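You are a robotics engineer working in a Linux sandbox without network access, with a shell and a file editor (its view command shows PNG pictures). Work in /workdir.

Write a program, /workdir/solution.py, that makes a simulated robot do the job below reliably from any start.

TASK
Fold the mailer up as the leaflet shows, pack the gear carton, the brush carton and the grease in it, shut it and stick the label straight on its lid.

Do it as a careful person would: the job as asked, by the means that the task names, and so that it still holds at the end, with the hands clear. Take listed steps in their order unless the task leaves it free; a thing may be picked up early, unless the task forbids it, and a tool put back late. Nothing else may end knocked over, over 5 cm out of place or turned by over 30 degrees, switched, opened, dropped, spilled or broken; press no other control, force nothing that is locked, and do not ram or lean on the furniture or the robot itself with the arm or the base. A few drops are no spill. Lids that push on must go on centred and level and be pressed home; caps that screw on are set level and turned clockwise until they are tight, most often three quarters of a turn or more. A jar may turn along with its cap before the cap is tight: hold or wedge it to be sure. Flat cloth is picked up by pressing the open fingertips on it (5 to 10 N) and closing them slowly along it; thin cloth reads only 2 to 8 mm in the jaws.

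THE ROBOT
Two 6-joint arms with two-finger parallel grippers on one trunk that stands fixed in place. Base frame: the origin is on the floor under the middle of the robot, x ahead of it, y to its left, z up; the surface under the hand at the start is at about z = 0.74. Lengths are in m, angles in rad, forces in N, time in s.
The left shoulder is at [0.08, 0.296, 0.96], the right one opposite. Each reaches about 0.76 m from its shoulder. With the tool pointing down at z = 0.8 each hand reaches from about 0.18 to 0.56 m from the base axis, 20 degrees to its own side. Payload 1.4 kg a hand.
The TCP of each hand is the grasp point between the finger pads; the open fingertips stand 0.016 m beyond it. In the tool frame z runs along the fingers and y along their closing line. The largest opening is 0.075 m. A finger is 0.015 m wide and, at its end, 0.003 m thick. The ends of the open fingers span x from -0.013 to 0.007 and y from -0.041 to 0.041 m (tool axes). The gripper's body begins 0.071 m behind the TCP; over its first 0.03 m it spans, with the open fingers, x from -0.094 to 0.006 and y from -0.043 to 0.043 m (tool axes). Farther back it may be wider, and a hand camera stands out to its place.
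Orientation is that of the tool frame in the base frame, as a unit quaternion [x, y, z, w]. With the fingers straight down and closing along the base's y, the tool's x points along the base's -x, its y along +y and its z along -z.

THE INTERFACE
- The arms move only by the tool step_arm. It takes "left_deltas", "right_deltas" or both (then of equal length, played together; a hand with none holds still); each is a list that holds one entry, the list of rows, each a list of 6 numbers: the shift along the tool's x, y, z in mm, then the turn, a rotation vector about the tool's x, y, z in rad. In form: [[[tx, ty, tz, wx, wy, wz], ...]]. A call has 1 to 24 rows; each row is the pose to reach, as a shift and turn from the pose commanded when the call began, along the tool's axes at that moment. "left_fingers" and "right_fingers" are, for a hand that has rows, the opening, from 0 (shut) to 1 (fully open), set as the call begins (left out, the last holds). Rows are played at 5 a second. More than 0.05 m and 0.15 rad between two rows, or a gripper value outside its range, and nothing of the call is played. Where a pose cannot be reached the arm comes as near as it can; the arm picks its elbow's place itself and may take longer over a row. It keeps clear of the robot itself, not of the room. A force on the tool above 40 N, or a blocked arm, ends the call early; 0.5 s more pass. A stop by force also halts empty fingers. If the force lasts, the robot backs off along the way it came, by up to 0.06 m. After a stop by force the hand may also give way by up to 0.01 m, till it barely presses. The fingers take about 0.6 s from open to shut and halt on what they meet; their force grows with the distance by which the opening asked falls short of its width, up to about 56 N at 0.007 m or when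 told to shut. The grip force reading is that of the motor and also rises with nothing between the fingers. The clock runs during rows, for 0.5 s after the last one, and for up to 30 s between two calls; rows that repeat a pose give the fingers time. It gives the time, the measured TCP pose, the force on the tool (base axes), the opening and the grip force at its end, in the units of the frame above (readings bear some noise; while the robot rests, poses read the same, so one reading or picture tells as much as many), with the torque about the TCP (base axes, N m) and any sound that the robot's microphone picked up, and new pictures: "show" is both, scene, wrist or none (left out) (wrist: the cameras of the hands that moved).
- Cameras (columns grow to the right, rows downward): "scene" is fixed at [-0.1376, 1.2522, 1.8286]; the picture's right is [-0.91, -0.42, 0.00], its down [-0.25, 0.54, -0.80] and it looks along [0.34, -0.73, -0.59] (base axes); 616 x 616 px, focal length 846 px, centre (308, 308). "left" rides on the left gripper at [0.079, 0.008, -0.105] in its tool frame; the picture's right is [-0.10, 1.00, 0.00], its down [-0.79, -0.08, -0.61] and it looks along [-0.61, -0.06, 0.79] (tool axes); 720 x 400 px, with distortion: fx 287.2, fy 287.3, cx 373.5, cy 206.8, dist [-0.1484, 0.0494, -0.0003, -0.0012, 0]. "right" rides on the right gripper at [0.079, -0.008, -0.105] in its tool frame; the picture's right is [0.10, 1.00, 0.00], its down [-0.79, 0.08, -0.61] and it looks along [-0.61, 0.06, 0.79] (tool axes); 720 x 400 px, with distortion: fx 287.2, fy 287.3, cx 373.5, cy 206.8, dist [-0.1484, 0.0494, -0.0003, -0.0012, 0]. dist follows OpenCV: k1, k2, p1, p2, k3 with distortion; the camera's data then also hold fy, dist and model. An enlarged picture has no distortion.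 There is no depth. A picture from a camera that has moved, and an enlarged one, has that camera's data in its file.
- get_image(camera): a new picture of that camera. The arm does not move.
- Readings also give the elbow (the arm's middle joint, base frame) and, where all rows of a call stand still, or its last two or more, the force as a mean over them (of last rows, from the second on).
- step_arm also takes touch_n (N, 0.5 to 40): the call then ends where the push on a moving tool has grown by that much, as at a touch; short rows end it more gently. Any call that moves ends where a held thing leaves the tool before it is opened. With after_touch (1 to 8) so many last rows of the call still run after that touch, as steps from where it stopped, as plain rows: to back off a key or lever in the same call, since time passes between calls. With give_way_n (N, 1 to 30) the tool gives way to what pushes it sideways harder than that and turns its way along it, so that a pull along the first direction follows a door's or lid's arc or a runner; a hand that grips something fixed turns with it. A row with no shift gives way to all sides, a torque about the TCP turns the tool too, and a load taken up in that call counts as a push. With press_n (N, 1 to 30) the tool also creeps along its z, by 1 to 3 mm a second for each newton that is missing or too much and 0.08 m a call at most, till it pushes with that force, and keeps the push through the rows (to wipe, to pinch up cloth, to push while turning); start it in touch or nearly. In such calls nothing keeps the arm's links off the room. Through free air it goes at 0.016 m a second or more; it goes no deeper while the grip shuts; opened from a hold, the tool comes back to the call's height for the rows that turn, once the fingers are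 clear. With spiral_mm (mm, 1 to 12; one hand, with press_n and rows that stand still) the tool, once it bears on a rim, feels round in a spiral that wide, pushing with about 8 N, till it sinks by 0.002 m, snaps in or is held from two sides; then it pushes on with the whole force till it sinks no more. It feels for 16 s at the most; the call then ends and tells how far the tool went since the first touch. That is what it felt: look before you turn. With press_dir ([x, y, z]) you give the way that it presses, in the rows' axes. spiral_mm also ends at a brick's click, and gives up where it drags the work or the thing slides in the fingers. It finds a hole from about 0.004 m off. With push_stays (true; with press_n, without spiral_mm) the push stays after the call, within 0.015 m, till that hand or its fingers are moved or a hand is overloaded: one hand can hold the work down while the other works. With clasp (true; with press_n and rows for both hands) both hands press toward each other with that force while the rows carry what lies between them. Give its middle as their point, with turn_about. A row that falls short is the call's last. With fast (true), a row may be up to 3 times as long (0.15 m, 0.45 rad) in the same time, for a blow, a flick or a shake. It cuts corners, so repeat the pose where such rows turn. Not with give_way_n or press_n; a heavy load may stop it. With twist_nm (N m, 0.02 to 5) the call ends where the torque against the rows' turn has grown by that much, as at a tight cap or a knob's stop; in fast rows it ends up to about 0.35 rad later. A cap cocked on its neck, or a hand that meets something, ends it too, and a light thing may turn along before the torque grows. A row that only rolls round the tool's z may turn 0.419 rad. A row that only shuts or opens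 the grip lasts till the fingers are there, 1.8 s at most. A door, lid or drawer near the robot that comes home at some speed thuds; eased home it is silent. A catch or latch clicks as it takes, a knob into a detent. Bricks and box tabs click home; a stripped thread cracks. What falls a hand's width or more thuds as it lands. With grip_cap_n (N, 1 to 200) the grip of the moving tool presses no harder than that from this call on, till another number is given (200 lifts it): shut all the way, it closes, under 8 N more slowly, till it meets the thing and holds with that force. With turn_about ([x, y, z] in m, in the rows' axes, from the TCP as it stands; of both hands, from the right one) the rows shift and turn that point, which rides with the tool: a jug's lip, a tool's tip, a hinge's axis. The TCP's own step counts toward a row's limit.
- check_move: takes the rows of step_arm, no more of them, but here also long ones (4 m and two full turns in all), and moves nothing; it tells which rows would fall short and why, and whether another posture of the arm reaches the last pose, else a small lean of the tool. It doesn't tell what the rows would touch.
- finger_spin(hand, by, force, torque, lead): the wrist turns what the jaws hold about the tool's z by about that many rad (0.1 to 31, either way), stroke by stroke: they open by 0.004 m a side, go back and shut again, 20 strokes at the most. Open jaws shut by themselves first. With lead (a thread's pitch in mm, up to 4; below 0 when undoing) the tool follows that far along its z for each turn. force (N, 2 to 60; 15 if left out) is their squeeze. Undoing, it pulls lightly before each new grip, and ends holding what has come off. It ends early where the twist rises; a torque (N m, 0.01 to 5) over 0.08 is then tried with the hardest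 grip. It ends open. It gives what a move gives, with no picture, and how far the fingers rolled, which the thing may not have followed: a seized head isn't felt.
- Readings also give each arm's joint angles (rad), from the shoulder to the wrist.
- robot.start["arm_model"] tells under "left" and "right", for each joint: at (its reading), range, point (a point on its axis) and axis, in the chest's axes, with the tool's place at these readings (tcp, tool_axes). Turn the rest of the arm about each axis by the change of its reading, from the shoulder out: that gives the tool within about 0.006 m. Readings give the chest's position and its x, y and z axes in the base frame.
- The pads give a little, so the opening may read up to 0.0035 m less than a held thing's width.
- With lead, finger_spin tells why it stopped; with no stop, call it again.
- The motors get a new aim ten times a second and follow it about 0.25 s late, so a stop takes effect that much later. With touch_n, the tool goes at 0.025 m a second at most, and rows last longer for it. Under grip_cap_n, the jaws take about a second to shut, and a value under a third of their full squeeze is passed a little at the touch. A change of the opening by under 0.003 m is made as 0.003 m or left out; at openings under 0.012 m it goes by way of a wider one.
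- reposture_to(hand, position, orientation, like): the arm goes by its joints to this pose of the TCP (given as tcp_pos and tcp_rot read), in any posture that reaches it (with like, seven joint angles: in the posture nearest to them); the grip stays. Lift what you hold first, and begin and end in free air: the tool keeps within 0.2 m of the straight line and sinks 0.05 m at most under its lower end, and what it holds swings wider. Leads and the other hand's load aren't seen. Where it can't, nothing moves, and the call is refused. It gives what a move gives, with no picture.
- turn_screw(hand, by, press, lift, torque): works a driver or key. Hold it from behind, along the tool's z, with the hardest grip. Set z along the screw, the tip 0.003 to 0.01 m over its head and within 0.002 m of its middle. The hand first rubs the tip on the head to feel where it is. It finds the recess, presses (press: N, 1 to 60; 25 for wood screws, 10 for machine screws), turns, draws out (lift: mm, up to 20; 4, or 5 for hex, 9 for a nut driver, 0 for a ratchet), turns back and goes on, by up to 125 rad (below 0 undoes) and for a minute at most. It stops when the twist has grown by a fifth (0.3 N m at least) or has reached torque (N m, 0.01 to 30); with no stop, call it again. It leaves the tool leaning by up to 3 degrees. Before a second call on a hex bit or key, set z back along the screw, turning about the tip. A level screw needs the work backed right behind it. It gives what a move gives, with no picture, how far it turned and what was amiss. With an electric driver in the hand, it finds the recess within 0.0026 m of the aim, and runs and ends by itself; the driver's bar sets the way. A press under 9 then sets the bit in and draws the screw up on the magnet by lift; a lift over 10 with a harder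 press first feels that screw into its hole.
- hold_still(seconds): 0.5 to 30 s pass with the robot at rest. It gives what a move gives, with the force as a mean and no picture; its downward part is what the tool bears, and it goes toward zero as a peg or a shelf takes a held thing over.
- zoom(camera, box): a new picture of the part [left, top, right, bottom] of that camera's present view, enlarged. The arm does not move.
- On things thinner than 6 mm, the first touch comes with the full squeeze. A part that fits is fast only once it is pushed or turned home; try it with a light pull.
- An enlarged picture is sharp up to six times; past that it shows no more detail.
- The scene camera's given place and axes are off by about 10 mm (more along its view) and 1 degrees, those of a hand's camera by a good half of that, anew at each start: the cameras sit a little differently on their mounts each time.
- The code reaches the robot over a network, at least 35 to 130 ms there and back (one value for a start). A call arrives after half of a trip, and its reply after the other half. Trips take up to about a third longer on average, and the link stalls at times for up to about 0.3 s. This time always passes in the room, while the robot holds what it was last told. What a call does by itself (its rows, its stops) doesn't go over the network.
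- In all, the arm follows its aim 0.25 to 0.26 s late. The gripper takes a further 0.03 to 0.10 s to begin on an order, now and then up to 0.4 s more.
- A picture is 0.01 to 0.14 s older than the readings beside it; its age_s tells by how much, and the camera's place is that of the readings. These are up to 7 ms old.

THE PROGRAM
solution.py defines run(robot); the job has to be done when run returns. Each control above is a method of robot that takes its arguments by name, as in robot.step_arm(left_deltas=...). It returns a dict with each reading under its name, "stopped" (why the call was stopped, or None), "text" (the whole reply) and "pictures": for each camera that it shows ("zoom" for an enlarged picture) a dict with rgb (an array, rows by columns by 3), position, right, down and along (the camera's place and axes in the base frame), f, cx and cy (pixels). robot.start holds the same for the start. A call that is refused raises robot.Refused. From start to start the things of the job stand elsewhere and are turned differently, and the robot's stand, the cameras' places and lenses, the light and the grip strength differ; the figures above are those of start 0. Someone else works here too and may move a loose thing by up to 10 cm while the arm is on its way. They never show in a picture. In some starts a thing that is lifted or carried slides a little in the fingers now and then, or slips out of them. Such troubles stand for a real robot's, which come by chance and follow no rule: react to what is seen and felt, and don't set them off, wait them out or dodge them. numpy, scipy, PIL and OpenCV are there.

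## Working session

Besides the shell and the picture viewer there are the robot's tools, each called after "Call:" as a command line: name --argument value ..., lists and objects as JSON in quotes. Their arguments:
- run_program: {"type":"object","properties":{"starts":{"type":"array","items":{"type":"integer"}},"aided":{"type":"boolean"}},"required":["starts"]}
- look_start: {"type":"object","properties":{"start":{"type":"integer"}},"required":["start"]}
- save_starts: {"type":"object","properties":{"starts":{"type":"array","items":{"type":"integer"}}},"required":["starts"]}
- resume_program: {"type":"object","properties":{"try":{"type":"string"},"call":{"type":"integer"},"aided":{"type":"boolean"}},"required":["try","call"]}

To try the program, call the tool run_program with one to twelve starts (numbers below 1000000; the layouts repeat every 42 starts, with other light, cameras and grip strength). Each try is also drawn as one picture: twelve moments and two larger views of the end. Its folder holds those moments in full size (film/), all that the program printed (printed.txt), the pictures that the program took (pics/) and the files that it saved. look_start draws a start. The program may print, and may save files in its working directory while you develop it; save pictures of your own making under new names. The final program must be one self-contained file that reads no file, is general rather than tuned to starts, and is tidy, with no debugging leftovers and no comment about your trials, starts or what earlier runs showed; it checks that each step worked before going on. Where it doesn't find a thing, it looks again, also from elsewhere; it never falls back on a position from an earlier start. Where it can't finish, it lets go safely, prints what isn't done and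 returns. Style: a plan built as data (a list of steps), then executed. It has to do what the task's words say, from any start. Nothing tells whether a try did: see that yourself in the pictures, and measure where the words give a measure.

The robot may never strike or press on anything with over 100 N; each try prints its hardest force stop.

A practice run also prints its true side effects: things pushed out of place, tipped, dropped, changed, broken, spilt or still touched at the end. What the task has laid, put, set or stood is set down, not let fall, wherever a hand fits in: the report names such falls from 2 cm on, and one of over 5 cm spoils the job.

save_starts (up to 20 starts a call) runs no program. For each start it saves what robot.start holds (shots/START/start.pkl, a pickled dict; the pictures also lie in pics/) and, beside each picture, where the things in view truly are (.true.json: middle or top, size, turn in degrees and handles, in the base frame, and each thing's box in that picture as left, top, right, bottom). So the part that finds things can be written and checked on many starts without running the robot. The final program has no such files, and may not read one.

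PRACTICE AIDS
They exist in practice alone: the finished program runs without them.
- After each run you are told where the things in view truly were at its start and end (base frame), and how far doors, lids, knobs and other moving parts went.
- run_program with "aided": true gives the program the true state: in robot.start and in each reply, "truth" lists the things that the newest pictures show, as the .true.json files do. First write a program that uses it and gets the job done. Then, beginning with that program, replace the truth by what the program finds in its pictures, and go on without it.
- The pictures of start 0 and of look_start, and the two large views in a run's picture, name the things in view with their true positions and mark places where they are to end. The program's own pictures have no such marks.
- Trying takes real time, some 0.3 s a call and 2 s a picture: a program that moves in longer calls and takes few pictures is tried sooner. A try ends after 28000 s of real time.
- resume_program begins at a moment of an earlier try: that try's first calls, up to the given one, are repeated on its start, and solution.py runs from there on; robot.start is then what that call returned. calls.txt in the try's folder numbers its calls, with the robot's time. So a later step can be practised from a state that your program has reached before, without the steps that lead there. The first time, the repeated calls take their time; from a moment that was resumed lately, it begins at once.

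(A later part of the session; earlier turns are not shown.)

```bash
cd /workdir && cat src/h_walls.py src/i_sides.py dev/job.py dev/build.sh dev/harness.py dev/truth.py
```

```text
def floor_hold(side):
    return hand_at(side, -30, 29, 3, (-90, 35, 0), CORNER)


def chain_hold(side):
    return hand_at(side, -190, 0, 3, (0, 15, 0), CORNER)


def front_moves(angles, side, peak):
    """The finger's flank pushes the wall's edge until the wall is steep, then the fingertips press it down."""
    name, now = WORKER[side], angles["front"]
    contact = ("front", (45, -104), (45, -113), {30: (90, 30, -22), 100: (90, 30, -5)})
    path = arc(angles, "front", side, contact, now, peak, 2.6, 3.0)
    first = shifted(path[0][0], side, 0, -8, -2)
    back = slack(arc(angles, "front", side, contact, peak - 6, spring_back(peak) - 15))
    return [Move({name: [raised(first, 70), raised(first, 8), first]}, fingers={name: 0.0}),
            Move({name: [path[0][0]] + path[:2]}, 0.005), Move({name: path[2:4]}, 0.006), Move({name: path[4:8]}, 0.006),
            Move({name: path[8:]}, 0.007, exact=True, dwell=3),
            Move({name: back + [raised(back[-1], 50)]}, 0.015)]


def back_moves(angles, side, peak):
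    """The finger lifts the tuck from its side, slides down the lid and presses the wall."""
    name, now = WORKER[side], angles["back"]
    stances = {27: (0, 10, 55), 90: (30, 10, 30), 150: (50, 0, 20)}
    tuck = ("tuck", (55, 242), (77, 242), stances)
    wall = ("back", (50, 102), (50, 102), stances)
    first = arc(angles, "back", side, tuck, now - 7, now - 7)[0][0]
    away = shifted(first, side, 45, 0, 10)
    rise = arc({**angles, "lid": 6}, "back", side, tuck, now, 92, 0.8)
    over = [arc({**angles, "lid": 3}, "back", side, ("lid", (50, y), (82, 222), stances), angle, angle, force)[0]
            for y, angle, force in ((185, 112, 1.0), (170, 124, 1.1), (145, 130, 1.4), (120, 133, 2.0))]
    over += arc(angles, "back", side, wall, 135, 135, 3.0) + arc(angles, "back", side, wall, peak, peak, 14)
    back = slack(arc(angles, "back", side, wall, peak - 6, 125))
    back += slack(arc(angles, "back", side, ("lid", (50, 185), (82, 222), stances), 112, spring_back(peak) - 15))
    return [Move({name: [raised(away, 60), away, first]}, fingers={name: 0.0}),
            Move({name: rise}, 0.018), Move({name: over[:-1]}, 0.014), Move({name: over[-1]}, 0.014, dwell=3),
            Move({name: back + [shifted(back[-1], side, 60, 0, 20)]}, 0.02)]


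def wall_grip(side):
    return hand_at(side, -52, -HALF_DEPTH, 37, (-90, 30, 0))


def take_wall_moves(angles, side):
    """Pinch the front wall near the holder's end of it, and stand the box firmly on the bench."""
    name, grip = HOLDER[side], wall_grip(side)
    over = shifted(grip, side, 0, -50 * np.cos(angles["front"] * DEG), 0)
    return [Move({name: [raised(over, 80), raised(over, 30)]}, fingers={name: 0.032}, grip_cap_n=200),
            Move({name: over}, 0.01),
            Move({name: [blend(over, grip, 0.5), grip]}, 0.002, fingers={name: 0.0}, rest=4),
            Move({name: (grip, press(8))}, 0.005)]


def leave_wall_moves(side):
    name, grip = HOLDER[side], wall_grip(side)
    return [Move({name: grip}), Move({name: grip}, fingers={name: 0.028}, rest=2),
            Move({name: [raised(grip, 30), raised(grip, 80)]}, 0.02)]


def ear_moves(angles, side, end, peak):
    """Push an ear round from its outer face, far enough for it to spring back to square."""
    name, ear = WORKER[side], f"{WORKER[side]} {end} ear"
    sign = 1 if end == "back" else -1
    stances = {0: (0, 30, 40), 70: (0, 32, 30), 120: (0, 45, 30)} if end == "back" else {0: (100, 45, 0)}
    contact = (ear, (133, 78 * sign), (133, 92 * sign), stances)
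    path = arc(angles, ear, side, contact, angles[ear], peak, 1.0)
    back = slack(arc(angles, ear, side, contact, peak - 8, spring_back(peak) - 25))
    first = shifted(path[0][0], side, 0, 9 * sign, 0)
    if end == "back":
        way_in = [shifted(first, side, 60, -25, 70), shifted(first, side, 45, 0, 25), shifted(first, side, 25, 0, 3)]
    else:
        way_in = [raised(first, 70)]
    return [Move({name: way_in + [first]}, 0.02, fingers={name: 0.0}),
            Move({name: path}, 0.008, exact=True, dwell=2),
            Move({name: back + [shifted(back[-1], side, 20, -15 * sign, 55)]}, 0.012)]


def square_back_moves(angles, side):
    """Folding the ears leaves the back wall leaning; a push on the lid's wing stands it up again."""
    name = WORKER[side]
    contact = (name + " wing", (115, 178), (130, 178), {0: (10, 25, 48)})
    path = arc({**angles, "lid": 6, name + " wing": 6}, "back", side, contact, angles["back"], 93, 0.8)
    first = slack(arc(angles, "back", side, contact, angles["back"] - 8, angles["back"] - 8))[0]
    last = slack(arc(angles, "back", side, contact, 76, 76))[0]
    return [Move({name: [shifted(first, side, 60, -50, 30), shifted(first, side, 45, 0, 15), first]}, fingers={name: 0.0}),
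            Move({name: path}, 0.014, exact=True),
            Move({name: [last, shifted(last, side, 50, 0, 15)]}, 0.012)]


def side_contact(side):
    return WORKER[side] + " inner", (190, -10), (212, -10), {15: (0, 25, 40), 50: (0, 30, 42), 90: (0, 38, 22)}


def raise_side_moves(angles, side):
    """The holder tips the box back so that a finger gets under the side flap's end and swings it upright."""
    worker, holder, grip = WORKER[side], HOLDER[side], wall_grip(side)
    give = 0 if angles[holder + " inner"] > 45 else 12
    tipped = [tilted(HALF_DEPTH, -24 * share) @ hinge(np.array([0, -HALF_DEPTH * MM, 0]), [1, 0, 0], give * share * DEG) @ grip
              for share in (0, 0.5, 1)]
    path = arc(angles, worker + " outer", side, side_contact(side), 14, 97, 0.9, 0.4)
    back = slack(arc(angles, worker + " outer", side, side_contact(side), 85, 35))
    under = hand_at(side, 198, -26, 7, (0, 25, 42))
    away = shifted(under, side, 36, 0, 0)
    return [Move({worker: [raised(away, 100), raised(away, 50)]}, fingers={worker: 0.0}),
            Move({holder: tipped}, 0.006),
            Move({worker: [away, under]}, 0.01),
            Move({holder: [tipped[2], tipped[1], raised(grip, 2)], worker: [under, raised(under, 5), path[0]]}, 0.005),
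            Move({holder: (grip, press(8))}),
            Move({worker: path}, 0.014, dwell=2),
            Move({worker: back + [shifted(back[-1], side, 15, 0, 60)]}, 0.025)]


def astride(side, width):
    return hand_at(side, 96.5 - width / 2, -6, 20, (0, 38, 0), (3, 0))


def roll_side_moves(angles, side):
    """One finger rolls the inner wall over and down, the other comes down behind the outer wall; then they shut."""
    name, wide = WORKER[side], 52

    def rolling(roll, width=wide, reach=191):
        top = min(0.7 * roll, 88)
        frame = panel_frames({name + " outer": 91, name + " top": top, name + " inner": roll - top})[name + " inner"]
        x, _, z = apply(frame, np.array([side * reach, 0, -1.4]) * MM) / MM + [0, 0, 1.4]
        pad = side * x + np.interp(roll, (60, 110), (2.5, 0))
        tip = hand_at(side, pad, -6, z, (0, 38, np.interp(roll, (0, 70), (22, 0))), (3, width / 2))
        return tip, np.interp(roll, (0, 40), (1, 2.2)) * frame[:3, 2] if roll < 125 else press(2.5)

    flat = {**angles, name + " top": 0, name + " inner": 0}
    rise = [(tip @ pose([0, -side * wide / 2 * MM, 0]), push)
            for tip, push in arc(flat, name + " outer", side, side_contact(side), angles[name + " outer"] - 7, 91, 0.8)]
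    first = rise[0][0]
    return [Move({name: [shifted(first, side, 45, 0, 45), shifted(first, side, 25, 0, 15), first]},
                 fingers={name: wide * MM}, grip_cap_n=200),
            Move({name: rise}, 0.014),
            Move({name: [rolling(roll) for roll in range(10, 51, 10)]}, 0.007),
            Move({name: [rolling(roll) for roll in range(60, 101, 10)]}, 0.007),
            Move({name: rolling(120, 48, 195)}, 0.005, fingers={name: 0.048}),
            Move({name: rolling(138, 42, 200)}, 0.005, fingers={name: 0.042}),
            Move({name: rolling(152, 36, 206)}, 0.005, fingers={name: 0.036}),
            Move({name: (astride(side, 27), press(1))}, 0.003, fingers={name: 0.027}),
            Move({name: (astride(side, 19), press(1))}, 0.003, fingers={name: 0.019})]


def seat_moves(side):
    """Squeeze the rolled wall, bear down on it and ease the grip: the tabs pass over their slots and drop in."""
    name, grip = WORKER[side], astride(side, 12)
    return [Move({name: astride(side, 14)}, 0.003, fingers={name: 0.014}),
            Move({name: (grip, press(2))}, fingers={name: 0.0}, grip_cap_n=20, rest=4),
            Move({name: (grip, press(12))}),
            Move({name: (grip, press(6))}, 0.003, fingers={name: 0.012}, grip_cap_n=200, rest=3),
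            Move({name: grip}, dwell=1)]


def leave_side_moves(side):
    name, grip = WORKER[side], astride(side, 12)
    return [Move({name: grip}, fingers={name: 0.028}, rest=2), Move({name: [raised(grip, 50), raised(grip, 95)]}, 0.02)]
import re

class Job:
    def __init__(s,robot):
        s.spy,s.rig,s.survey=begin(robot); s.box=s.survey.blank(); s.angles={n:0.0 for n in CREASES}
        s.gauge=s.box@inverse(true_box(s.spy.truth)); s.grip=None; s.held={}
    def tbox(s):
        th=s.spy.now
        if 'mailer' not in th: return None
        keep={n:t for n,t in th.items() if n=='mailer' or NAMES.get(n) in('front','back','left outer','right outer')}
        if len(keep)<3: 
            T=flat_pose(*th['mailer']['centre'][:2],th['mailer']['yaw']*DEG,0.7414)
        else: T=true_box(keep)
        T=s.gauge@T; T[2,3]=BENCH+CARD/2; return T
    def look(s,*a):
        if 'DRY' in globals(): return
        s.rig.look('scene')
        T=s.tbox()
        if T is not None: s.box=T
        for n,t in s.spy.truth.items():
            if n in NAMES: s.angles[NAMES[n]]=t['now']
    def rep(s,tag,*hands):
        out=[tag]
        if 'DRY' in globals(): return say(tag,DRY.report())
        for h in hands:
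            a=s.rig.arms[h]; out+=[h[0].upper(),(apply(inverse(s.box),a.tip[:3,3])*1e3+[0,0,1.4]).round().astype(int),'m',(s.box[:3,:3].T@(a.aim-a.tip)[:3,3]*1e3).round().astype(int),'F',(s.box[:3,:3].T@a.force).round(1),'w',round(a.width*1e3,1),round(s.rig.reply[h+'_gripper_force'])]
        out+=['raw',[round(np.linalg.norm(s.rig.reply[h+'_force'])) for h in HANDS]]
        T=s.tbox()
        if T is not None:
            D=inverse(s.box)@T; m=s.spy.now['mailer']; out+=['| box',np.r_[D[:2,3]*1e3,heading(D)/DEG].round().astype(int),round(m['centre'][2]*1e3-741),m.get('tilt')]
        say(re.sub(r'\[ +','[',re.sub(' +',' ',' '.join(map(str,out)))),s.spy.angles())
    def sync(s):
        if 'DRY' in globals(): return
        for n,t in s.spy.truth.items():
            if n in NAMES: s.angles[NAMES[n]]=t['now']
    def shot(s,size=0.4,z=0.05): scene_zoom(s.rig,s.survey,apply(s.box,[0,0,z]),size)
    def ck(s,tag):
        s.sync()
        r=s.rig.robot; rp=s.rig.reply; s.rig.robot=None; s.rig.reply=None; n=s.spy.n; s.n=n; s.view0=s.__dict__.get('view0') 
        register(); pickle.dump(s,open(f'ck_{tag}.pkl','wb')); s.rig.robot=r; s.rig.reply=rp; say(f'## ck {tag} call {n} t {s.spy.t}')
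def start(robot,ck=None):
    global JOB
    JOB=start_(robot,ck); return JOB
def start_(robot,ck):
    if getattr(robot,'fake',0)==2 or robot.start['t']>0:
        job=load(ck); job.spy=Spy(robot,job.n); job.rig.robot=job.spy; job.rig.reply=robot.start
        if getattr(robot,'fake',0)==2: robot.adopt(job.rig)
        else:
            for h,a in job.rig.arms.items(): assert np.abs(a.read[:3,3]-robot.start[h+'_tcp_pos']).max()<0.002,'wrong call'
            for l in open(os.path.dirname(ck)+'/calls.txt'):
                if abs(float(l.split()[1])-robot.start['t'])<0.06 and (int(l.split()[0])<=job.n or job.spy.n<int(l.split()[0])-4): job.spy.n=int(l.split()[0])
        return job
    job=Job(robot); job.survey.sv=View(robot.start['pictures']['scene']); return job
def boxpose(x,y,yaw): return flat_pose(x,y,(yaw-90)*DEG,BENCH+CARD/2)
def carry(job,A,W,rise=6):
    job.rig.move({A:[raised(job.box@job.grip,rise),raised(W@job.grip,rise),W@job.grip]},0.012); job.box=W; job.rep('moved',A)
def peek(job,*cams):
    for c in cams: job.rig.look(c); job.sync(); job.rep('seen '+c)
#!/bin/bash
cd /workdir; mkdir -p dev/cache; for f in runs/*/cache_*.pkl; do [ -f $f ] && mv $f dev/cache/${f##*cache_}; done
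cat src/*.py dev/truth.py dev/harness.py dev/job.py $1 > solution.py; python3 -m py_compile solution.py


import sys,types,hashlib
def register():
    for nm in ('<run_path>','__main__','builtins_sol'):
        if nm=='__main__' and __name__=='__main__': continue
        m=types.ModuleType(nm); m.__dict__.update(globals()); sys.modules[nm]=m
class Spy:
    def __init__(s,robot,n=0):
        s._r=robot; s.n=n; s.start=robot.start; s.Refused=robot.Refused; s.truth={}; s.log=[]; s.seen(robot.start)
    def seen(s,r):
        s.now={t['name']:t for t in r.get('truth',[])}; s.truth.update(s.now); s.t=r.get('t',getattr(s,'t',0))
    def __getattr__(s,name):
        def call(**kw):
            r=getattr(s._r,name)(**kw); s.n+=1; s.seen(r)
            s.log.append((s.n,name,{k:v for k,v in r.items() if k not in('pictures','text','truth')},{k:v for k,v in s.now.items()}))
            if r.get('stopped'): say('   !!',s.n,r['stopped'][:60])
            for line in r['text'].split('\n'):
                if 'sound' in line or 'heard' in line or 'click' in line or 'thud' in line or 'reach' in line: say('   >>',s.n,line[:150])
            return r
        return call
    def __reduce__(s): return (type(None),())
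    def angles(s,*names):
        a={NAMES[k]:t['now'] for k,t in s.now.items() if k in NAMES}
        return ' '.join(f"{''.join(w[0] for w in k.split()) if ' ' in k else k}={v:.0f}" for k,v in a.items() if (k in names if names else abs(v)>1.5))
def say(*a):
    with open('log.txt','a') as f: print(*a,file=f)
def save(tag,spy,state):
    register(); pickle.dump(state,open(f'ck_{spy.n}.pkl','wb')); say(f'## ck {tag} call {spy.n} t {spy.t}')
def load(path):
    register(); return pickle.load(open(path,'rb'))
def begin(robot):
    """calibrated rig, cached per start"""
    spy=Spy(robot); rig=Rig(spy)
    key='/workdir/dev/cache/'+hashlib.md5(np.array(robot.start['pictures']['scene']['position']).tobytes()).hexdigest()[:8]+'.pkl'
    if os.path.exists(key):
        survey=load(key)
        for h in HANDS: rig.arms[h].mount=survey.arms[h].mount; rig.arms[h].set_errors(survey.arms[h].errors); rig.arms[h].resync()
        survey.arms=rig.arms; park(rig)
    else:
        survey=first_survey(rig); park(rig); sight_blank(rig,survey,'scene'); survey.solve()
        if getattr(robot,'fake',0)==1: return spy,rig,survey
        for h in HANDS: calibrate(rig,survey,h,12); park(rig,[h])
        register(); pickle.dump(survey,open('cache_'+os.path.basename(key),'wb'))
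    return spy,rig,survey
def scene_zoom(rig,survey,centre,size):
    v=View(rig.robot.start['pictures']['scene']) if not hasattr(survey,'sv') else survey.sv
    uv=v.project(np.array([centre]),survey.scene)[0]; h=v.f[0]*size/2/np.linalg.norm(survey.scene[:3,3]-centre)
    h=max(h,52); uv=np.clip(uv,h,616-h)
    return rig.zoom('scene',[uv[0]-h,uv[1]-h,uv[0]+h,uv[1]+h])
def axes(facing,pitch=0,roll=0):
    """pitch: tips towards facing; roll: tips towards the left of facing"""
    return turn(UP*facing*DEG)@np.diag([-1.,1,-1])@turn([-roll*DEG,0,0])@turn([0,-pitch*DEG,0])
class Lab:
    def __init__(s,robot):
        s.spy,s.rig,s.survey=begin(robot); s.B=s.survey.blank(); s.L,s.R=s.rig.arms['left'],s.rig.arms['right']
    def at(s,x,y,z,facing,pitch=0,roll=0,off=0,ox=0):
        return s.B@pose(np.array([x,y,z])*MM-[0,0,CARD/2],axes(facing+90,pitch,roll))@pose([-ox*MM,-off*MM,0])
    def F(s,*f): return s.B[:3,:3]@np.array(f,float)
    def loc(s,a,off=0,ox=0): return apply(inverse(s.B),apply(a.tip,[ox*MM,off*MM,0]))*1e3+[0,0,1.4]
    def rep(s,tag,a,off=0,ox=0): say(tag,s.loc(a,off,ox).round(1),'w',round(a.width*1e3,1),'F',(s.B[:3,:3].T@a.force).round(1),s.spy.angles(),'| box',s.drift())
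    def drift(s):
        if 'mailer' not in s.spy.now: return None
        T=inverse(s.B)@true_box(s.spy.now); return np.r_[T[:2,3]*1e3,heading(T)/DEG].round(1)
    def relook(s,cam):
        s.survey.new_place(s.B); ok=sight_blank(s.rig,s.survey,cam); s.survey.solve(); s.B=s.survey.blank(); say('relook',ok,s.drift())

import json,pickle,os
np.set_printoptions(precision=2,suppress=True,linewidth=200)
def true_things(s):
    th={}
    for c in ['scene','left','right']:
        for t in json.load(open(f'/workdir/shots/{s%42}/pics/000_{c}.true.json'))['things']: th[t['name']]=t
    return th
NAMES={'mailer front wall':'front','mailer back wall':'back','mailer lid':'lid','mailer tuck flap':'tuck'}
for s_ in('left','right'):
    for a_,b_ in(('front ear',)*2,('back ear',)*2,('outer wall','outer'),('wall top','top'),('inner wall','inner'),('lid wing','wing')): NAMES[f'mailer {s_} {a_}']=f'{s_} {b_}'
PIV={'front':(0,-56.5),'back':(0,56.5),'lid':(0,114.5),'tuck':(0,224.2)}
for g_,s_ in((1,'right'),(-1,'left')):
    for n_,p_ in {'front ear':(90,-86.2),'back ear':(90,86.15),'outer':(93.2,0),'top':(151.3,0),'inner':(158.1,0),'wing':(82.2,167.7)}.items(): PIV[s_+' '+n_]=(g_*p_[0],p_[1])
def true_box(th):
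    A=[(0,0)];B=[th['mailer']['centre'][:2]]
    for n,t in th.items():
        if n in NAMES: A.append(PIV[NAMES[n]]);B.append(t['pivot'][:2])
    A=np.array(A)*MM;B=np.array(B); a=A-A.mean(0);b=B-B.mean(0)
    yaw=np.arctan2((a[:,0]*b[:,1]-a[:,1]*b[:,0]).sum(),(a*b).sum())
    T=flat_pose(0,0,yaw,0.7414); T[:2,3]=B.mean(0)-T[:2,:2]@A.mean(0); return T
def draw_rim(view,frame,S=2):
    im=cv2.resize(view.rgb[...,::-1],None,fx=S,fy=S,interpolation=cv2.INTER_CUBIC)
    for p in view.project(RIM_POINTS,frame):
        if np.isfinite(p).all() and abs(p).max()<3000: cv2.circle(im,tuple(np.round(((p+.5)*S-.5)*16).astype(int)),12,(255,0,255),-1,cv2.LINE_AA,4)
    return im
```

```bash
cd /workdir && cat dev/e1.py dev/e_tilt.py dev/dry.py dev/kin.py dev/coll.py dev/t12.py dev/l.sh dev/last.sh; ls runs | tail -30; ls runs/051_start25
```

```text
def run(robot):
    job=start(robot,'/workdir/runs/048_start25/ck_left.pkl'); rig=job.rig; rig.clicks=0; s=-1; W='left'
    job.spy.angles=lambda: ' '.join(f"{k[12:15]}{t['now']}" for k,t in job.spy.now.items() if k in('mailer left wall top','mailer left inner wall','mailer left outer wall'))
    g=astride(s,12)
    play(job,[Move({W:raised(g,70)},fingers={W:0.028}),Move({W:g},0.01)])
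    for w in (14,11.5,11,10.5,10,9.5,9,8.5,8,7.5):
        play(job,[Move({W:g},fingers={W:w*MM},rest=5)])
        if rig.clicks: break
    play(job,leave_side_moves(s))

def boxpose(x,y,yaw): return flat_pose(x,y,(yaw-90)*DEG,BENCH+CARD/2)
def carry(job,A,W,rise=6):
    job.rig.move({A:[raised(job.box@job.grip,rise),raised(W@job.grip,rise),W@job.grip]},0.012); job.box=W; job.rep('moved',A)
def tilt(job,A,y,top,dwell=2):
    P=lambda a:(raised(tilted(y,a)@job.grip,1),press(min(2,abs(a)/8)))
    sg=np.sign(top); last=0
    for a in (20*sg,40*sg,top):
        go(job,{A:[P(b) for b in np.linspace(last,a,4)[1:]]},0.012); last=a; job.rep(f'tilt {a}',A)
    job.rig.wait(dwell); job.shot()
    go(job,{A:[raised(tilted(y,b)@job.grip,1) for b in np.linspace(top,0,8)[1:]]},0.015); job.rep('level',A); job.sync()
def run(robot):
    job=start(robot); rig=job.rig; A='left'
    grip_bridge(job,A,1,86)
    carry(job,A,boxpose(0.40,-0.02,45)); job.ck('moved')
    tilt(job,A,56.5,-62); tilt(job,A,-56.5,58)
    go(job,{A:job.grip},fingers={A:0.05},grip_cap_n=200,rest=2); go(job,{A:raised(job.grip,70)}); job.look(); job.rep('free'); job.ck('tilted'); job.shot()
"""kinematic dry run: python3 dev/dry.py START | python3 dev/dry.py START CKFILE"""
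import os,sys; os.environ['OMP_NUM_THREADS']='1'; os.environ['OPENBLAS_NUM_THREADS']='1'
os.makedirs('/tmp/dry',exist_ok=True); os.chdir('/tmp/dry')
if os.path.exists('log.txt'): os.remove('log.txt')
import runpy,pickle,numpy as np
G=runpy.run_path('/workdir/solution.py'); G=G['run'].__globals__
from scipy.spatial.transform import Rotation
exec(open('/workdir/dev/coll.py').read(),G); CX,CZ=pickle.load(open('/workdir/dev/coll3.pkl','rb'))
def box_gaps(job,h,tip,width):
    pts=G['apply'](tip,np.vstack([G['finger_points'](width)[::3],G['apply'](G['inverse'](G['TIP']),G['HC'][-129:])])); out={'bench':pts[G['apply'](G['inverse'](tip),pts)[:,2]<-0.025,2].min()-0.74}
    for n,t in THINGS.items():
        p=G['apply'](G['inverse'](G['flat_pose'](*t['centre'][:2],t['yaw']*np.pi/180,t['centre'][2])),pts); out[n]=np.linalg.norm((np.abs(p)-np.array(t['size'])/2).clip(0),axis=1).min()-0.005
    for n,F in G['panel_frames'](job.angles).items():
        p=G['apply'](G['inverse'](job.box@F),pts)*1e3; o=np.array(G['PANELS'][n][3],np.float32)
        p=p[(np.abs(p[:,2])<15)&(p[:,:2]>o.min(0)-15).all(1)&(p[:,:2]<o.max(0)+15).all(1)]
        if len(p): out[n]=min(np.hypot(max(0,-G['cv2'].pointPolygonTest(o,(float(a),float(b)),True)),c) for a,b,c in p)/1e3-0.0014
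    return out
THINGS={n:t for n,t in G['true_things'](int(sys.argv[1])).items() if n in('label feeder','gear carton','brush carton','grease')}
class Fake:
    fake=1
    class Refused(Exception): pass
    def __init__(s,n):
        s.start=pickle.load(open(f'/workdir/shots/{n}/start.pkl','rb')); s.start['truth']=list(G['true_things'](n).values())
        s.r={k:v for k,v in s.start.items() if k!='pictures'}; s.r['text']=''; s.r['pictures']={}
        s.arms={h:G['Arm'](h,s.start) for h in G['HANDS']}; s.T={h:a.read for h,a in s.arms.items()}; s.q={h:a.q for h,a in s.arms.items()}; s.calls=0; s.pics=0
        if len(sys.argv)>2:
            s.fake=2
    def adopt(s,rig):
        for h,a in rig.arms.items(): s.T[h]=a.command; s.q[h]=a.q_command; s.put(h)
    mins={}; aims={'left':[],'right':[]}
    def low(s,k,v): s.mins[k]=min(s.mins.get(k,9),v)
    def report(s):
        t=' '.join(f"{k}={v*1e3-(15 if ':' in k else 0):.0f}" for k,v in s.mins.items() if v<0.025); s.mins={}; return t
    def put(s,h):
        s.r[h+'_tcp_pos']=s.T[h][:3,3].tolist(); s.r[h+'_tcp_rot']=Rotation.from_matrix(s.T[h][:3,:3]).as_quat().tolist(); s.r[h+'_joint angles']=np.insert(s.q[h],2,0).tolist()
    def step_arm(s,**k):
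        s.calls+=1; Q={h:[] for h in s.T}
        for h in s.T:
            if h+'_deltas' in k:
                rows=np.array(k[h+'_deltas'][0]); assert len(rows)<=24; T0=s.T[h]
                for d in rows:
                    T=T0@G['nudge'](d*[1e-3,1e-3,1e-3,1,1,1]); e=G['twist'](G['inverse'](s.T[h])@T)
                    assert np.linalg.norm(e[:3])<0.05 and np.linalg.norm(e[3:])<0.15,e
                    s.T[h]=T; s.q[h],m=s.arms[h].chain.solve(T,s.q[h]); Q[h].append(s.q[h]); s.low('joint '+h[0],m/10)
                s.put(h)
                if h+'_fingers' in k: s.r[h+'_gripper_width']=k[h+'_fingers']*0.075 if 'grip_cap_n' not in k else {35:0.034,200:k[h+'_fingers']*0.075}.get(k['grip_cap_n'],0.002)
        s.r['t']+=len(rows)*0.2+0.5
        for i in range(len(rows)):
            c={h:G['cloud'](s.arms[h].chain,Q[h][i] if Q[h] else s.q[h],CX) for h in s.T}; s.low('arms',G['arm_gap'](*c.values()))
            for h in s.T: s.low('body '+h[0],G['body_gap'](c[h],CZ))
        job=G.get('JOB')
        if job:
            for h in s.T:
                a=job.rig.arms[h]
                for q in s.aims[h]:
                    for n,g in box_gaps(job,h,a.tip_at(q),s.r[h+'_gripper_width']).items(): s.low(h[0].upper()+':'+n,g+0.015)
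                s.aims[h]=[]
                if Q[h]: s.T0,s.q0=s.T[h],s.q[h]; s.q[h]=a.q_aim+a.lead*0; s.T[h]=a.chain.forward(s.q[h])[0]; s.put(h); s.T[h],s.q[h]=s.T0,s.q0
        return dict(s.r)
    def hold_still(s,**k): return dict(s.r)
    def get_image(s,camera): s.pics+=1; return dict(text='',pictures={camera:s.start['pictures'][camera]},truth=s.start['truth'])
    def zoom(s,camera,box): s.pics+=1; return dict(text='',pictures={'zoom':s.start['pictures'][camera]},truth=s.start['truth'])
_order=G['Arm'].order
def order(a,q,push): Fake.aims[a.name].append(q); return _order(a,q,push)
G['Arm'].order=order
f=Fake(int(sys.argv[1])); G['DRY']=f
try: G['run'](f)
finally: print(open('log.txt').read())
print('dry ok: calls',f.calls,'pics',f.pics,'t',round(f.r['t']))
exec(open('/workdir/dev/lib.py').read()); exec(open('/workdir/dev/coll.py').read()); CX,CZ=pickle.load(open('/workdir/dev/coll3.pkl','rb'))
st=pickle.load(open('/workdir/shots/25/start.pkl','rb')); arms={h:Arm(h,st) for h in HANDS}
def ik(ch,T):
    """closed form seed, wrist point"""
    S=ch.point[0]; 
    best=(None,-9)
    w=apply(T,[-0.044,0,-0.2]); j1=np.arctan2(w[1]-S[1],w[0]-S[0])
    q=np.array([j1,0.4,1.4,1.0,1.57,0.0])
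    R=turn(UP*-j1)@T[:3,:3]; z=R[:,2]
    q[4]=1.571+np.arcsin(np.clip(z[1],-1,1))*SG
    for j6 in (0,1.4,-1.4):
        q[5]=j6; qq,m=ch.solve(T,q)
        if m>best[1] and m!=-1: best=(qq,m)
        if m>0: break
    return best
ch=arms['right'].chain; q=np.array([0,0.4,1.4,1.0,1.57+.3,0]); SG=np.sign(ch.forward(q)[0][1,2])
def clear(h,tip):
    a=arms[h]; q,m=ik(a.chain,tip@inverse(TIP))
    if q is None: return None,-99,None
    c=cloud(a.chain,q,CX); n=len(HC)
    bench=min((c[0][n:,2]-c[1][n:]).min(),c[0][n-129:n,2].min())-BENCH
    return q,min(m*100,body_gap(c,CZ)*1000,bench*1000+15),c
def boxpose(x,y,yaw): return flat_pose(x,y,(yaw-90)*DEG,BENCH+CARD/2)
def wall_pinch(x,face,pitch,theta,r=37):
    """tip pose in box frame pinching the front wall; face=+1 faces +X"""
    up=hand_at(1,x,-56.5,r+1.4,(-90*face,pitch,0))
    return hinge(np.array([0,-56.5*MM,0]),[-1,0,0],(theta-90)*DEG)@up
def why(h,tip,q0=None):
    a=arms[h]
    if q0 is None: q,m=ik(a.chain,tip@inverse(TIP))
    else:
        q,m=a.chain.solve(tip@inverse(TIP),q0)
        if m==-1: q=None
    if q is None: return (-99,'x'),None,None
    c=cloud(a.chain,q,CX); n=len(HC)
    bench=(c[0][n:,2]-c[1][n:]).min()-BENCH
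    mm=np.minimum(q-a.chain.low,a.chain.high-q)
    return min((m*200,str(mm.argmin()+1)),(body_gap(c,CZ)*1000,'p'),(bench*1000+15,'b')),q,c
def margin(B,moves,every=1):
    """moves: list of Move in box frame"""
    q={}; c={}; worst=(99,' ')
    for mv in moves:
        P={h:waypoints(p) for h,p in mv.paths.items()}
        n=max(map(len,P.values()),default=0)
        for k in sorted(set(range(0,n,every))|({n-1} if n else set())):
            for h,p in P.items():
                w,q[h],c[h]=why(h,B@p[min(k,len(p)-1)][0],q.get(h)); worst=min(worst,(w[0],h[0]+w[1]))
                if worst[0]<-9: return (-9,worst[1])
            if len(c)==2: worst=min(worst,(arm_gap(*c.values())*1000,'aa'))
    return worst
def table(moves,W,xs=(0.34,0.39,0.44),ys=(-0.06,0.04),every=3):
    print('yaw ',' | '.join(' '.join(f'{w:4d}' for w in W) for y in ys))
    for x in xs: print(x,' | '.join(' '.join("%2.0f%-2s"%margin(boxpose(x,y,w),moves,every) for w in W) for y in ys))
def gaps(angles,tip,width):
    pts=apply(tip,np.vstack([finger_points(width)[::2],apply(inverse(TIP),HC[-129:])])); hi=apply(inverse(tip),pts)[:,2]<-0.025
    out={'bench':pts[hi,2].min()*1e3+1.4}
    for n,F in panel_frames(angles).items():
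        p=apply(inverse(F),pts)*1e3; o=np.array(PANELS[n][3],np.float32)
        p=p[(np.abs(p[:,2])<15)&(p[:,:2]>o.min(0)-15).all(1)&(p[:,:2]<o.max(0)+15).all(1)]
        if len(p): out[n]=min(np.hypot(max(0,-cv2.pointPolygonTest(o,(float(a),float(b)),True)),c) for a,b,c in p)-1.4
    return ' '.join(f"{''.join(w[0] for w in k.split()) if ' ' in k else k}={v:.0f}" for k,v in out.items() if v<12)
from scipy import ndimage
DM={}
for n_,(*_,o_) in PANELS.items():
    o_=np.array(o_); lo_=o_.min(0)-40; im_=np.ones((o_.max(0)+40-lo_).astype(int)[::-1]+1,np.uint8); cv2.fillPoly(im_,[np.round((o_-lo_)*16).astype(np.int32)],0,shift=4); DM[n_]=(lo_,ndimage.distance_transform_edt(im_))
def _dense(x,y,z,step=7):
    g=np.stack(np.meshgrid(*[np.linspace(a,b,max(2,int(abs(b-a)/step)+1)) for a,b in(x,y,z)]),-1).reshape(-1,3); lo,hi=g.min(0),g.max(0)
    return g[((g==lo)|(g==hi)).sum(1)>=1]*MM
BODY=np.vstack([_dense((-95,8),(-45,45),(-87,-117),10),_dense((64,98),(-22,22),(-104,-138),9),_dense((0,62),(-8,8),(-125,-140),9),_dense((-78,-10),(-32,32),(-125,-230),16)])
_FP={}
def hand_pts(width):
    if width not in _FP: _FP[width]=np.vstack([finger_points(width),BODY])
    return _FP[width]
def pgaps(frames,tip,width,skip=(),above=0):
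    P=hand_pts(width); P=P[P[:,2]<=-above*MM]; pts=apply(tip,P); out={}
    for n,F in frames.items():
        if n in skip: continue
        p=apply(inverse(F),pts)*1e3; lo,D=DM[n]; ij=np.round(p[:,:2]-lo).astype(int); ok=(ij>=0).all(1)&(ij<D.shape[::-1]).all(1)&(np.abs(p[:,2])<40)
        if ok.any(): out[n]=np.hypot(D[ij[ok,1],ij[ok,0]],p[ok,2]).min()-1.4
    out['bench']=pts[P[:,2]<-0.025,2].min()*1e3+1.4
    return out
def short(k): return ''.join(w[0] for w in k.split()) if ' ' in k else k
def gaps(angles,tip,width,lim=12): return ' '.join(f"{short(k)}={v:.0f}" for k,v in pgaps(panel_frames(angles),tip,width).items() if v<lim)
def best_stances(hand,keys,boxes,other=None,grid=None,smooth=0.12,cap=40,width=0.0,gain=3):
    """keys: list of (label, angles, tipfunc(axes)->tip, contact panels)"""
    grid=grid or [(f,p,r) for f in range(-120,121,30) for p in (-15,0,15,30,45) for r in range(-45,61,15)]
    oc=[why(other[0],B@other[1])[2] for B in boxes] if other else None
    S=[];Wy=[]
    for lab,ang,fn,skip in keys:
        fr=panel_frames(ang); row=[];wy=[]
        for ax in grid:
            tip=fn(ax)
            if tip is None: row.append(-99); wy.append('-'); continue
            g=pgaps(fr,tip,width,skip); k=min(g,key=g.get); m=(g[k]*gain,short(k))
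            if m[0]>10:
                for i,B in enumerate(boxes):
                    w,q,c=why(hand,B@tip); m=min(m,w)
                    if m[0]<10: break
                    if oc: m=min(m,(arm_gap(c,oc[i])*1e3,'aa'))
            row.append(min(m[0],cap)); wy.append(m[1])
        S.append(np.array(row)); Wy.append(wy)
    R=np.array([hand_axes(1,*a) for a in grid]); D=np.degrees(np.arccos(np.clip((np.einsum('aij,bij->ab',R,R)-1)/2,-1,1)))
    cost=[(cap-s)**2/cap for s in S]; acc=cost[0]; back=[]
    for c in cost[1:]:
        t=acc[:,None]+smooth*D**2/40; back.append(t.argmin(0)); acc=t.min(0)+c
    i=acc.argmin(); seq=[i]
    for b in back[::-1]: i=b[i]; seq.append(i)
    for (lab,*_),i,s,wy in zip(keys,seq[::-1],S,Wy): print(lab,grid[i],f'{s[i]:.0f}{wy[i]} (best {s.max():.0f}, n {int((s>=min(cap,30)).sum())})')
    lo=np.min(S,0); print('const:',' '.join(f"{grid[i]}:{lo[i]:.0f}".replace(', ',',') for i in np.argsort(-lo,kind='stable')[:30] if lo[i]>=20))
def _hand_cloud():
    pts=[finger_points(0.03)[::5]]
    box=lambda x,y,z,n=4: np.stack(np.meshgrid(np.linspace(*x,n),np.linspace(*y,n),np.linspace(*z,3)),-1).reshape(-1,3)*MM
    pts+=[box((-95,8),(-45,45),(-87,-117),5),box((62,100),(-20,20),(-103,-143),3),box((0,62),(-5,5),(-125,-135),3)]
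    return apply(TIP,np.vstack(pts))
HC=_hand_cloud()
def cloud(chain,q,x):
    T,p,ax=chain.forward(q); t=np.linspace(0,1,6)[:,None]
    F4=pose(p[3],np.c_[np.cross(ax[3],ax[4]),ax[3],ax[4]]); F5=pose(p[4],np.c_[np.cross(ax[4],ax[5]),ax[4],ax[5]])
    out=[apply(T,HC)]; r=[x[0]]*len(HC)
    for k,F in enumerate((F4,F4,F5,F5)):
        a=x[3+7*k:10+7*k]; out.append(apply(F,a[:3]+t*(a[3:6]-a[:3]))); r+=[a[6]]*6
    out.append(p[3]+np.linspace(0,1,12)[:,None]*(p[2]-p[3])); r+=[x[1]]*12
    out.append(p[5]+t*(apply(T,[-0.044,0,-0.1])-p[5])); r+=[x[2]]*6
    return np.vstack(out),np.array(r)
def arm_gap(a,b):
    from scipy.spatial.distance import cdist
    return (cdist(a[0],b[0])-a[1][:,None]-b[1][None]).min()
def body_gap(s,z):
    p,r=s
    d=np.stack([p[:,0]-z[0],np.abs(p[:,1])-z[1],np.maximum(p[:,2]-z[2],z[3]-p[:,2])],1); slab=np.linalg.norm(d.clip(0),axis=1)+d.max(1).clip(None,0)
    base=np.linalg.norm(np.c_[p[:,0]-z[4],np.abs(p[:,1])-0.296,(p[:,2]-z[5]).clip(0)],axis=1)-z[6]
    return min((slab-r).min(),(base-r).min())
exec(open('/workdir/dev/kin.py').read())
import sys
base={'front':90,'lid':3,'right back ear':90,'right front ear':90,'right outer':48}
mode=sys.argv[1]
panel,spot,edge={'wing':('right wing',(115,178),(130,178)),'wall':('back',(80,104),(90,104))}[mode]
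keys=[]
for a in (60,72,84,95):
    ang={**base,'back':a}
    def fn(ax,ang=ang):
        F=panel_frames(ang)[panel]
        t=behind(F,panel,1,spot,edge,ax)
        p=apply(inverse(F)@t,SHUT_FINGERS); d=np.where(_inside(PANELS[panel][3],p[:,:2]/MM),p[:,2],-1)
        ok=d.max()>-0.5 and SHUT_FINGERS[d.argmax(),2]>-0.024 and abs(apply(inverse(F),t[:3,3])[0]-spot[0]*MM)<0.006
        return t if ok else None
    keys.append((a,ang,fn,(panel,'right back ear') if mode=='wall' else (panel,)))
grid=[(f,p,r) for f in range(-75,121,15) for p in (-30,-15,0,15,30,45,55) for r in range(-30,61,15)]
best_stances('right',keys,[boxpose(0.42,0.04,-10),boxpose(0.44,-0.02,8)],('left',wall_grip(1)),grid)
#!/bin/bash
cd /workdir; d=$(ls -d runs/* | tail -1); tail -${1:-30} $d/log.txt | sed -E 's/ (rfe|lfe|lbe|rbe)=(8[5-9]|9[0-3])//g; s/raw \[[0-9, ]*\] //' | cut -c1-200
#!/bin/bash
# show log of newest run (or given number) and montage its pictures
cd /workdir; d=$(ls -d runs/${1:-*}* | tail -1); echo $d; cat $d/log.txt | tail -${2:-80}; tail -5 $d/printed.txt
rm -f v/m1.png; f=$(ls $d/pics/*.png | grep -v 000_ | tail -${3:-6}); [ -n "$f" ] && python3 dev/mont.py v/m1.png 2 ${4:-0.8} $f
024_start25
025_start25
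026_start25
027_start25
028_start25
029_start25
030_start25
031_start25
032_start25
033_start25
034_start25
035_start25
036_start25
037_start25
038_start25
039_start25
040_start25
041_start25
042_start25
043_start25
044_start25
045_start25
046_start25
047_start25
048_start25
049_start25
050_start25
051_start25
052_start25
053_start25
calls.txt
ck_sides.pkl
ck_taken.pkl
film
film.png
log.txt
pics
printed.txt
solution.py
```

View /workdir/start0/pics/000_scene.png

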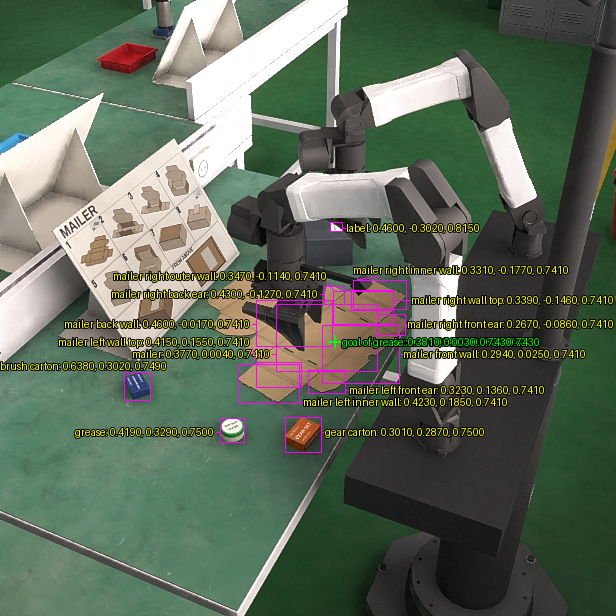

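```bash
cd /workdir && tail -40 runs/051_start25/log.txt | cut -c1-220; ls runs/051_start25/pics runs/051_start25/film; sed -n '/^def run/,$p' runs/051_start25/solution.py; ls v | head -50
```

```text
. R [53 -58 115] m [-1 2 2] F [-0.5 0.1 0.3] w 27.5 0 raw [1, 1] | box [1 0 1] 0 0 rfe=91 front=89 rbe=86 lt=80 lfe=90
. R [192 -41 141] m [-2 1 -1] F [-1. 0.6 -1.2] w 27.5 0 raw [1, 1] | box [0 0 1] 0 0 lt=80 lfe=90 rfe=91 lo=90 li=99
. L [-53 -59 67] m [1 2 0] F [-0.1 0.1 0.1] w 31.9 0 raw [1, 2] | box [0 0 1] 0 0 lfe=90 lt=80 li=99 front=89 lo=90 lbe=90 back=88
. L [-52 -59 35] m [0 2 2] F [-0.5 -0. 1. ] w 31.9 0 raw [6, 2] | box [0 0 1] 0 0 lfe=90 lt=80 li=99 front=89 lo=90 lbe=90 back=88
. L [-52 -57 36] m [0 1 1] F [-0.3 0. 0.5] w 2.7 54 raw [2, 2] | box [1 0 0] 1 0 lfe=90 lt=80 li=99 front=89 lo=90 lbe=90 back=88
. L [-52 -57 35] m [0 0 2] F [-0.6 -0.2 -6.9] w 2.7 54 raw [7, 2] | box [1 0 0] 0 0 lfe=90 lt=80 li=99 front=90 lo=90 lbe=90 back=88
moved L [-50 -59 36] m [-2 2 1] F [-0.6 -0.1 1.1] w 2.7 54 raw [2, 1] | box [4 -3 0] 1 0 lfe=90 lt=80 li=99 front=90 lo=90 lbe=90 back=88 rfe=91
. L [-51 -59 35] m [-1 2 2] F [-0.6 -0.1 -6.7] w 2.7 54 raw [6, 1] | box [3 -3 0] 0 0 lfe=90 lt=80 li=99 front=90 lo=90 lbe=90 back=88 rfe=91
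## ck taken call 153 t 346.1
. R [238 -32 56] m [-4 6 1] F [-4. 1.8 -3.4] w 0.0 42 raw [8, 1] | box [0 0 0] 0 0 lfe=90 lt=80 li=99 front=90 lo=90 lbe=90 back=88
. L [-51 -33 80] m [-1 2 0] F [-0.3 0.2 0.5] w 2.7 54 raw [4, 1] | box [3 4 0] 24 24 lfe=90 lt=80 li=99 front=90 lo=90 lbe=90 back=88
. R [202 -29 7] m [-4 3 0] F [-3.6 1.3 -2.4] w 0.0 42 raw [2, 2] | box [2 5 0] 24 24 lfe=90 lt=80 li=99 front=90 lo=90 lbe=90 back=88 rfe=91
. L [-54 -53 38] m [2 -4 1] F [0. -0.6 0.8] w 2.7 54 R [207 -13 11] m [-2 3 1] F [-2.8 1.4 -1. ] w 0.0 41 raw [3, 3] | box [-4 6 2] 2 1 lfe=90 lt=80 li=99 front=90 lo=90 lbe=90 ro=8 rfe=91 back=88
. L [-55 -54 35] m [3 -3 2] F [0.1 -0.4 -7.2] w 2.7 54 raw [8, 2] | box [-4 5 2] 1 1 lfe=90 lt=80 li=99 front=90 lo=90 lbe=90 ro=7 back=88 rfe=91
. R [90 -10 98] m [-3 0 0] F [-1.5 0. -0.8] w 0.0 42 raw [7, 3] | box [-4 5 2] 1 0 lfe=90 lt=80 li=99 front=90 lo=90 rfe=90 ro=87 lbe=90 rbe=89
. R [201 -10 114] m [0 -1 0] F [-0.7 0.1 0.5] w 0.0 42 raw [8, 2] | box [-4 5 2] 1 0 lfe=90 lt=80 li=99 front=90 lo=90 lbe=90 back=88
. R [201 -13 46] m [-2 3 0] F [-2.6 1.5 -1.8] w 52.1 0 raw [7, 2] | box [0 0 0] 1 0 lfe=90 lt=80 li=99 front=90 lo=90 lbe=90 ro=46 rfe=90
. R [121 -11 89] m [0 1 0] F [-2. 0.8 -1.4] w 52.1 0 raw [8, 4] | box [0 0 0] 1 0 ri=2 lfe=90 rt=3 lt=80 li=99 front=90 lo=90 ro=88 rfe=90
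. R [93 -10 84] m [-1 6 2] F [-1.7 1.2 -2.7] w 52.1 0 raw [8, 4] | box [0 0 0] 0 0 ri=13 rt=39 lfe=90 lt=80 li=99 front=90 lo=90 ro=90 rfe=90
. R [85 -8 54] m [-6 4 4] F [0.1 -0.2 -1.4] w 52.1 0 raw [8, 7] | box [0 0 0] 0 0 rt=96 ri=10 rfe=90 lfe=90 ro=90 lt=80 li=99 rbe=90 front=90 lo=90
. R [80 -4 44] m [-2 0 0] F [0.8 -0.5 -2. ] w 48.3 1 raw [8, 4] | box [0 0 0] 0 0 rt=98 ri=23 ro=89 rfe=90 lfe=90 rbe=89 lt=80 li=99 front=90 lo=90
. R [75 -3 33] m [3 0 -2] F [0.4 -0.5 -2.6] w 42.4 0 raw [9, 4] | box [0 0 0] 0 0 ri=34 rt=98 rfe=90 ro=89 lfe=90 rbe=89 lt=80 li=99 front=90 lo=90
. R [79 -3 20] m [1 0 0] F [0.3 -0.9 -1.9] w 36.7 0 raw [8, 3] | box [0 0 0] 0 0 ri=50 rfe=90 ro=90 rt=99 lfe=90 rbe=90 lt=80 li=99 front=90 lo=90
. R [82 -4 18] m [1 0 4] F [0.6 -1.3 1. ] w 27.0 1 raw [8, 3] | box [0 0 0] 1 0 ri=59 rfe=90 ro=90 rt=99 lfe=90 rbe=90 lt=80 li=99 front=90 lo=90
   !! 171 stopped in row 3 (right hand): the held thing left the tool;
   >> 171 heard: click, click
. R [89 -7 19] m [-2 4 3] F [0.1 -0. -0.4] w 19.2 0 raw [7, 2] | box [2 -2 -2] 1 1 ri=99 ro=90 rfe=90 rt=80 lfe=90 rbe=90 lt=80 li=99 front=90 lo=90
. R [90 -6 20] m [-1 2 2] F [0.1 -0. 0.6] w 14.3 0 raw [7, 2] | box [2 -2 -2] 1 1 ri=99 ro=90 rfe=90 rt=80 lfe=90 rbe=90 lt=80 li=99 front=90 lo=90
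. R [91 -6 19] m [-1 2 3] F [0.2 -0.2 -1.2] w 8.9 34 raw [7, 1] | box [2 -2 -2] 1 0 ri=100 ro=90 rfe=90 rt=81 lfe=90 rbe=90 lt=80 li=99 front=89 lo=90
. R [91 -6 20] m [0 3 2] F [0.3 0.1 -11.7] w 8.9 34 raw [6, 11] | box [2 -2 -2] 0 0 ri=100 ro=90 rfe=90 rt=81 lfe=90 rbe=90 lt=80 li=99 front=89 lo=90
. R [91 -13 7] m [-1 9 15] F [1.1 -0.9 -1.1] w 11.9 1 raw [6, 2] | box [2 -2 -2] 1 0 rfe=90 ro=90 ri=97 lfe=90 rt=82 rbe=90 lt=80 li=99 front=89 lo=90
. R [91 -5 19] m [0 2 3] F [0.2 0.4 0.6] w 11.9 0 raw [6, 1] | box [2 -2 -2] 1 0 ri=97 ro=90 rfe=90 rt=83 lfe=90 rbe=90 lt=80 li=99 front=89 lo=90
. R [91 -5 20] m [0 1 2] F [0.2 0.4 0.5] w 27.8 0 raw [6, 2] | box [2 -2 -2] 1 0 ri=97 ro=90 rfe=90 rt=83 lfe=90 rbe=90 lt=80 li=99 front=89 lo=90
. R [89 -4 115] m [2 0 2] F [0.3 0.1 0.6] w 27.8 0 raw [7, 1] | box [2 -2 -2] 1 0 lfe=90 lt=80 li=99 front=89 lo=90 rt=83 lbe=90 ri=97 ro=90
. R [191 -37 139] m [-1 -3 1] F [0.1 -0.2 0.6] w 27.8 0 raw [7, 3] | box [2 -2 -2] 1 0 lfe=90 lt=80 li=99 front=89 lo=90 lbe=90 back=89
. L [-54 -58 36] m [2 1 1] F [0.2 -0.3 0.9] w 2.7 54 raw [2, 2] | box [1 -2 -1] 1 0 lfe=90 lt=80 li=99 front=89 lo=90 lbe=90 back=89
. L [-54 -58 36] m [2 1 1] F [0.2 -0.3 0.8] w 27.5 0 raw [0, 2] | box [1 -2 -1] 0 0 lfe=90 lt=80 li=99 front=89 lo=90 lbe=90 back=89
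. L [-55 -58 114] m [3 1 3] F [0.3 -0.1 1.1] w 27.5 0 raw [1, 2] | box [1 -2 -1] 0 0 lt=80 lfe=90 li=99 lo=90 front=89 lbe=90
. L [-190 -43 139] m [0 3 1] F [0.4 0.3 0.2] w 27.5 0 raw [1, 2] | box [1 -2 -1] 0 0 rt=83 lt=80 lfe=90 rfe=90 ro=90 lo=90 ri=97 li=99
## ck sides call 189 t 413.6
runs/051_start25/film:
00_284s.png
01_300s.png
02_317s.png
03_337s.png
04_346s.png
05_367s.png
06_367s.png
07_370s.png
08_391s.png
09_414s.png
10_414s.png
11_414s.png

runs/051_start25/pics:
193_scene.json
193_scene.png
203_scene.json
203_scene.png
231_scene.json
231_scene.png
232_zoom.json
232_zoom.png
def run(robot):
    job=start(robot,'/workdir/runs/049_start25/ck_rolled.pkl'); rig=job.rig; rig.clicks=0
    for s in (-1,1):
        H,W=HOLDER[s],WORKER[s]
        if s==1:
            play(job,take_wall_moves(job.angles,s)); job.grip=wall_grip(s); carry(job,H,boxpose(0.43,0.10,-3),1); reseat(job,s); job.look(); job.ck('taken')
            play(job,raise_side_moves(job.angles,s)); job.look(); job.angles.update({'right outer':47,'right top':0,'right inner':0})
        play(job,roll_side_moves(job.angles,s)[0 if s==1 else 7:]); job.angles.update({W+' outer':90,W+' top':85,W+' inner':95})
        for k in range(3):
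            play(job,seat_moves(s))
            if rig.clicks>=(2 if s<0 else 4) or 'DRY' in globals(): break
        play(job,leave_side_moves(s)); ready(job,s)
        play(job,leave_wall_moves(s)); ready(job,-s)
    park(rig); job.look(); job.shot(0.3); job.ck('sides')
f10.png
f41.png
m1.png
m2.png
rect_raw.png
```

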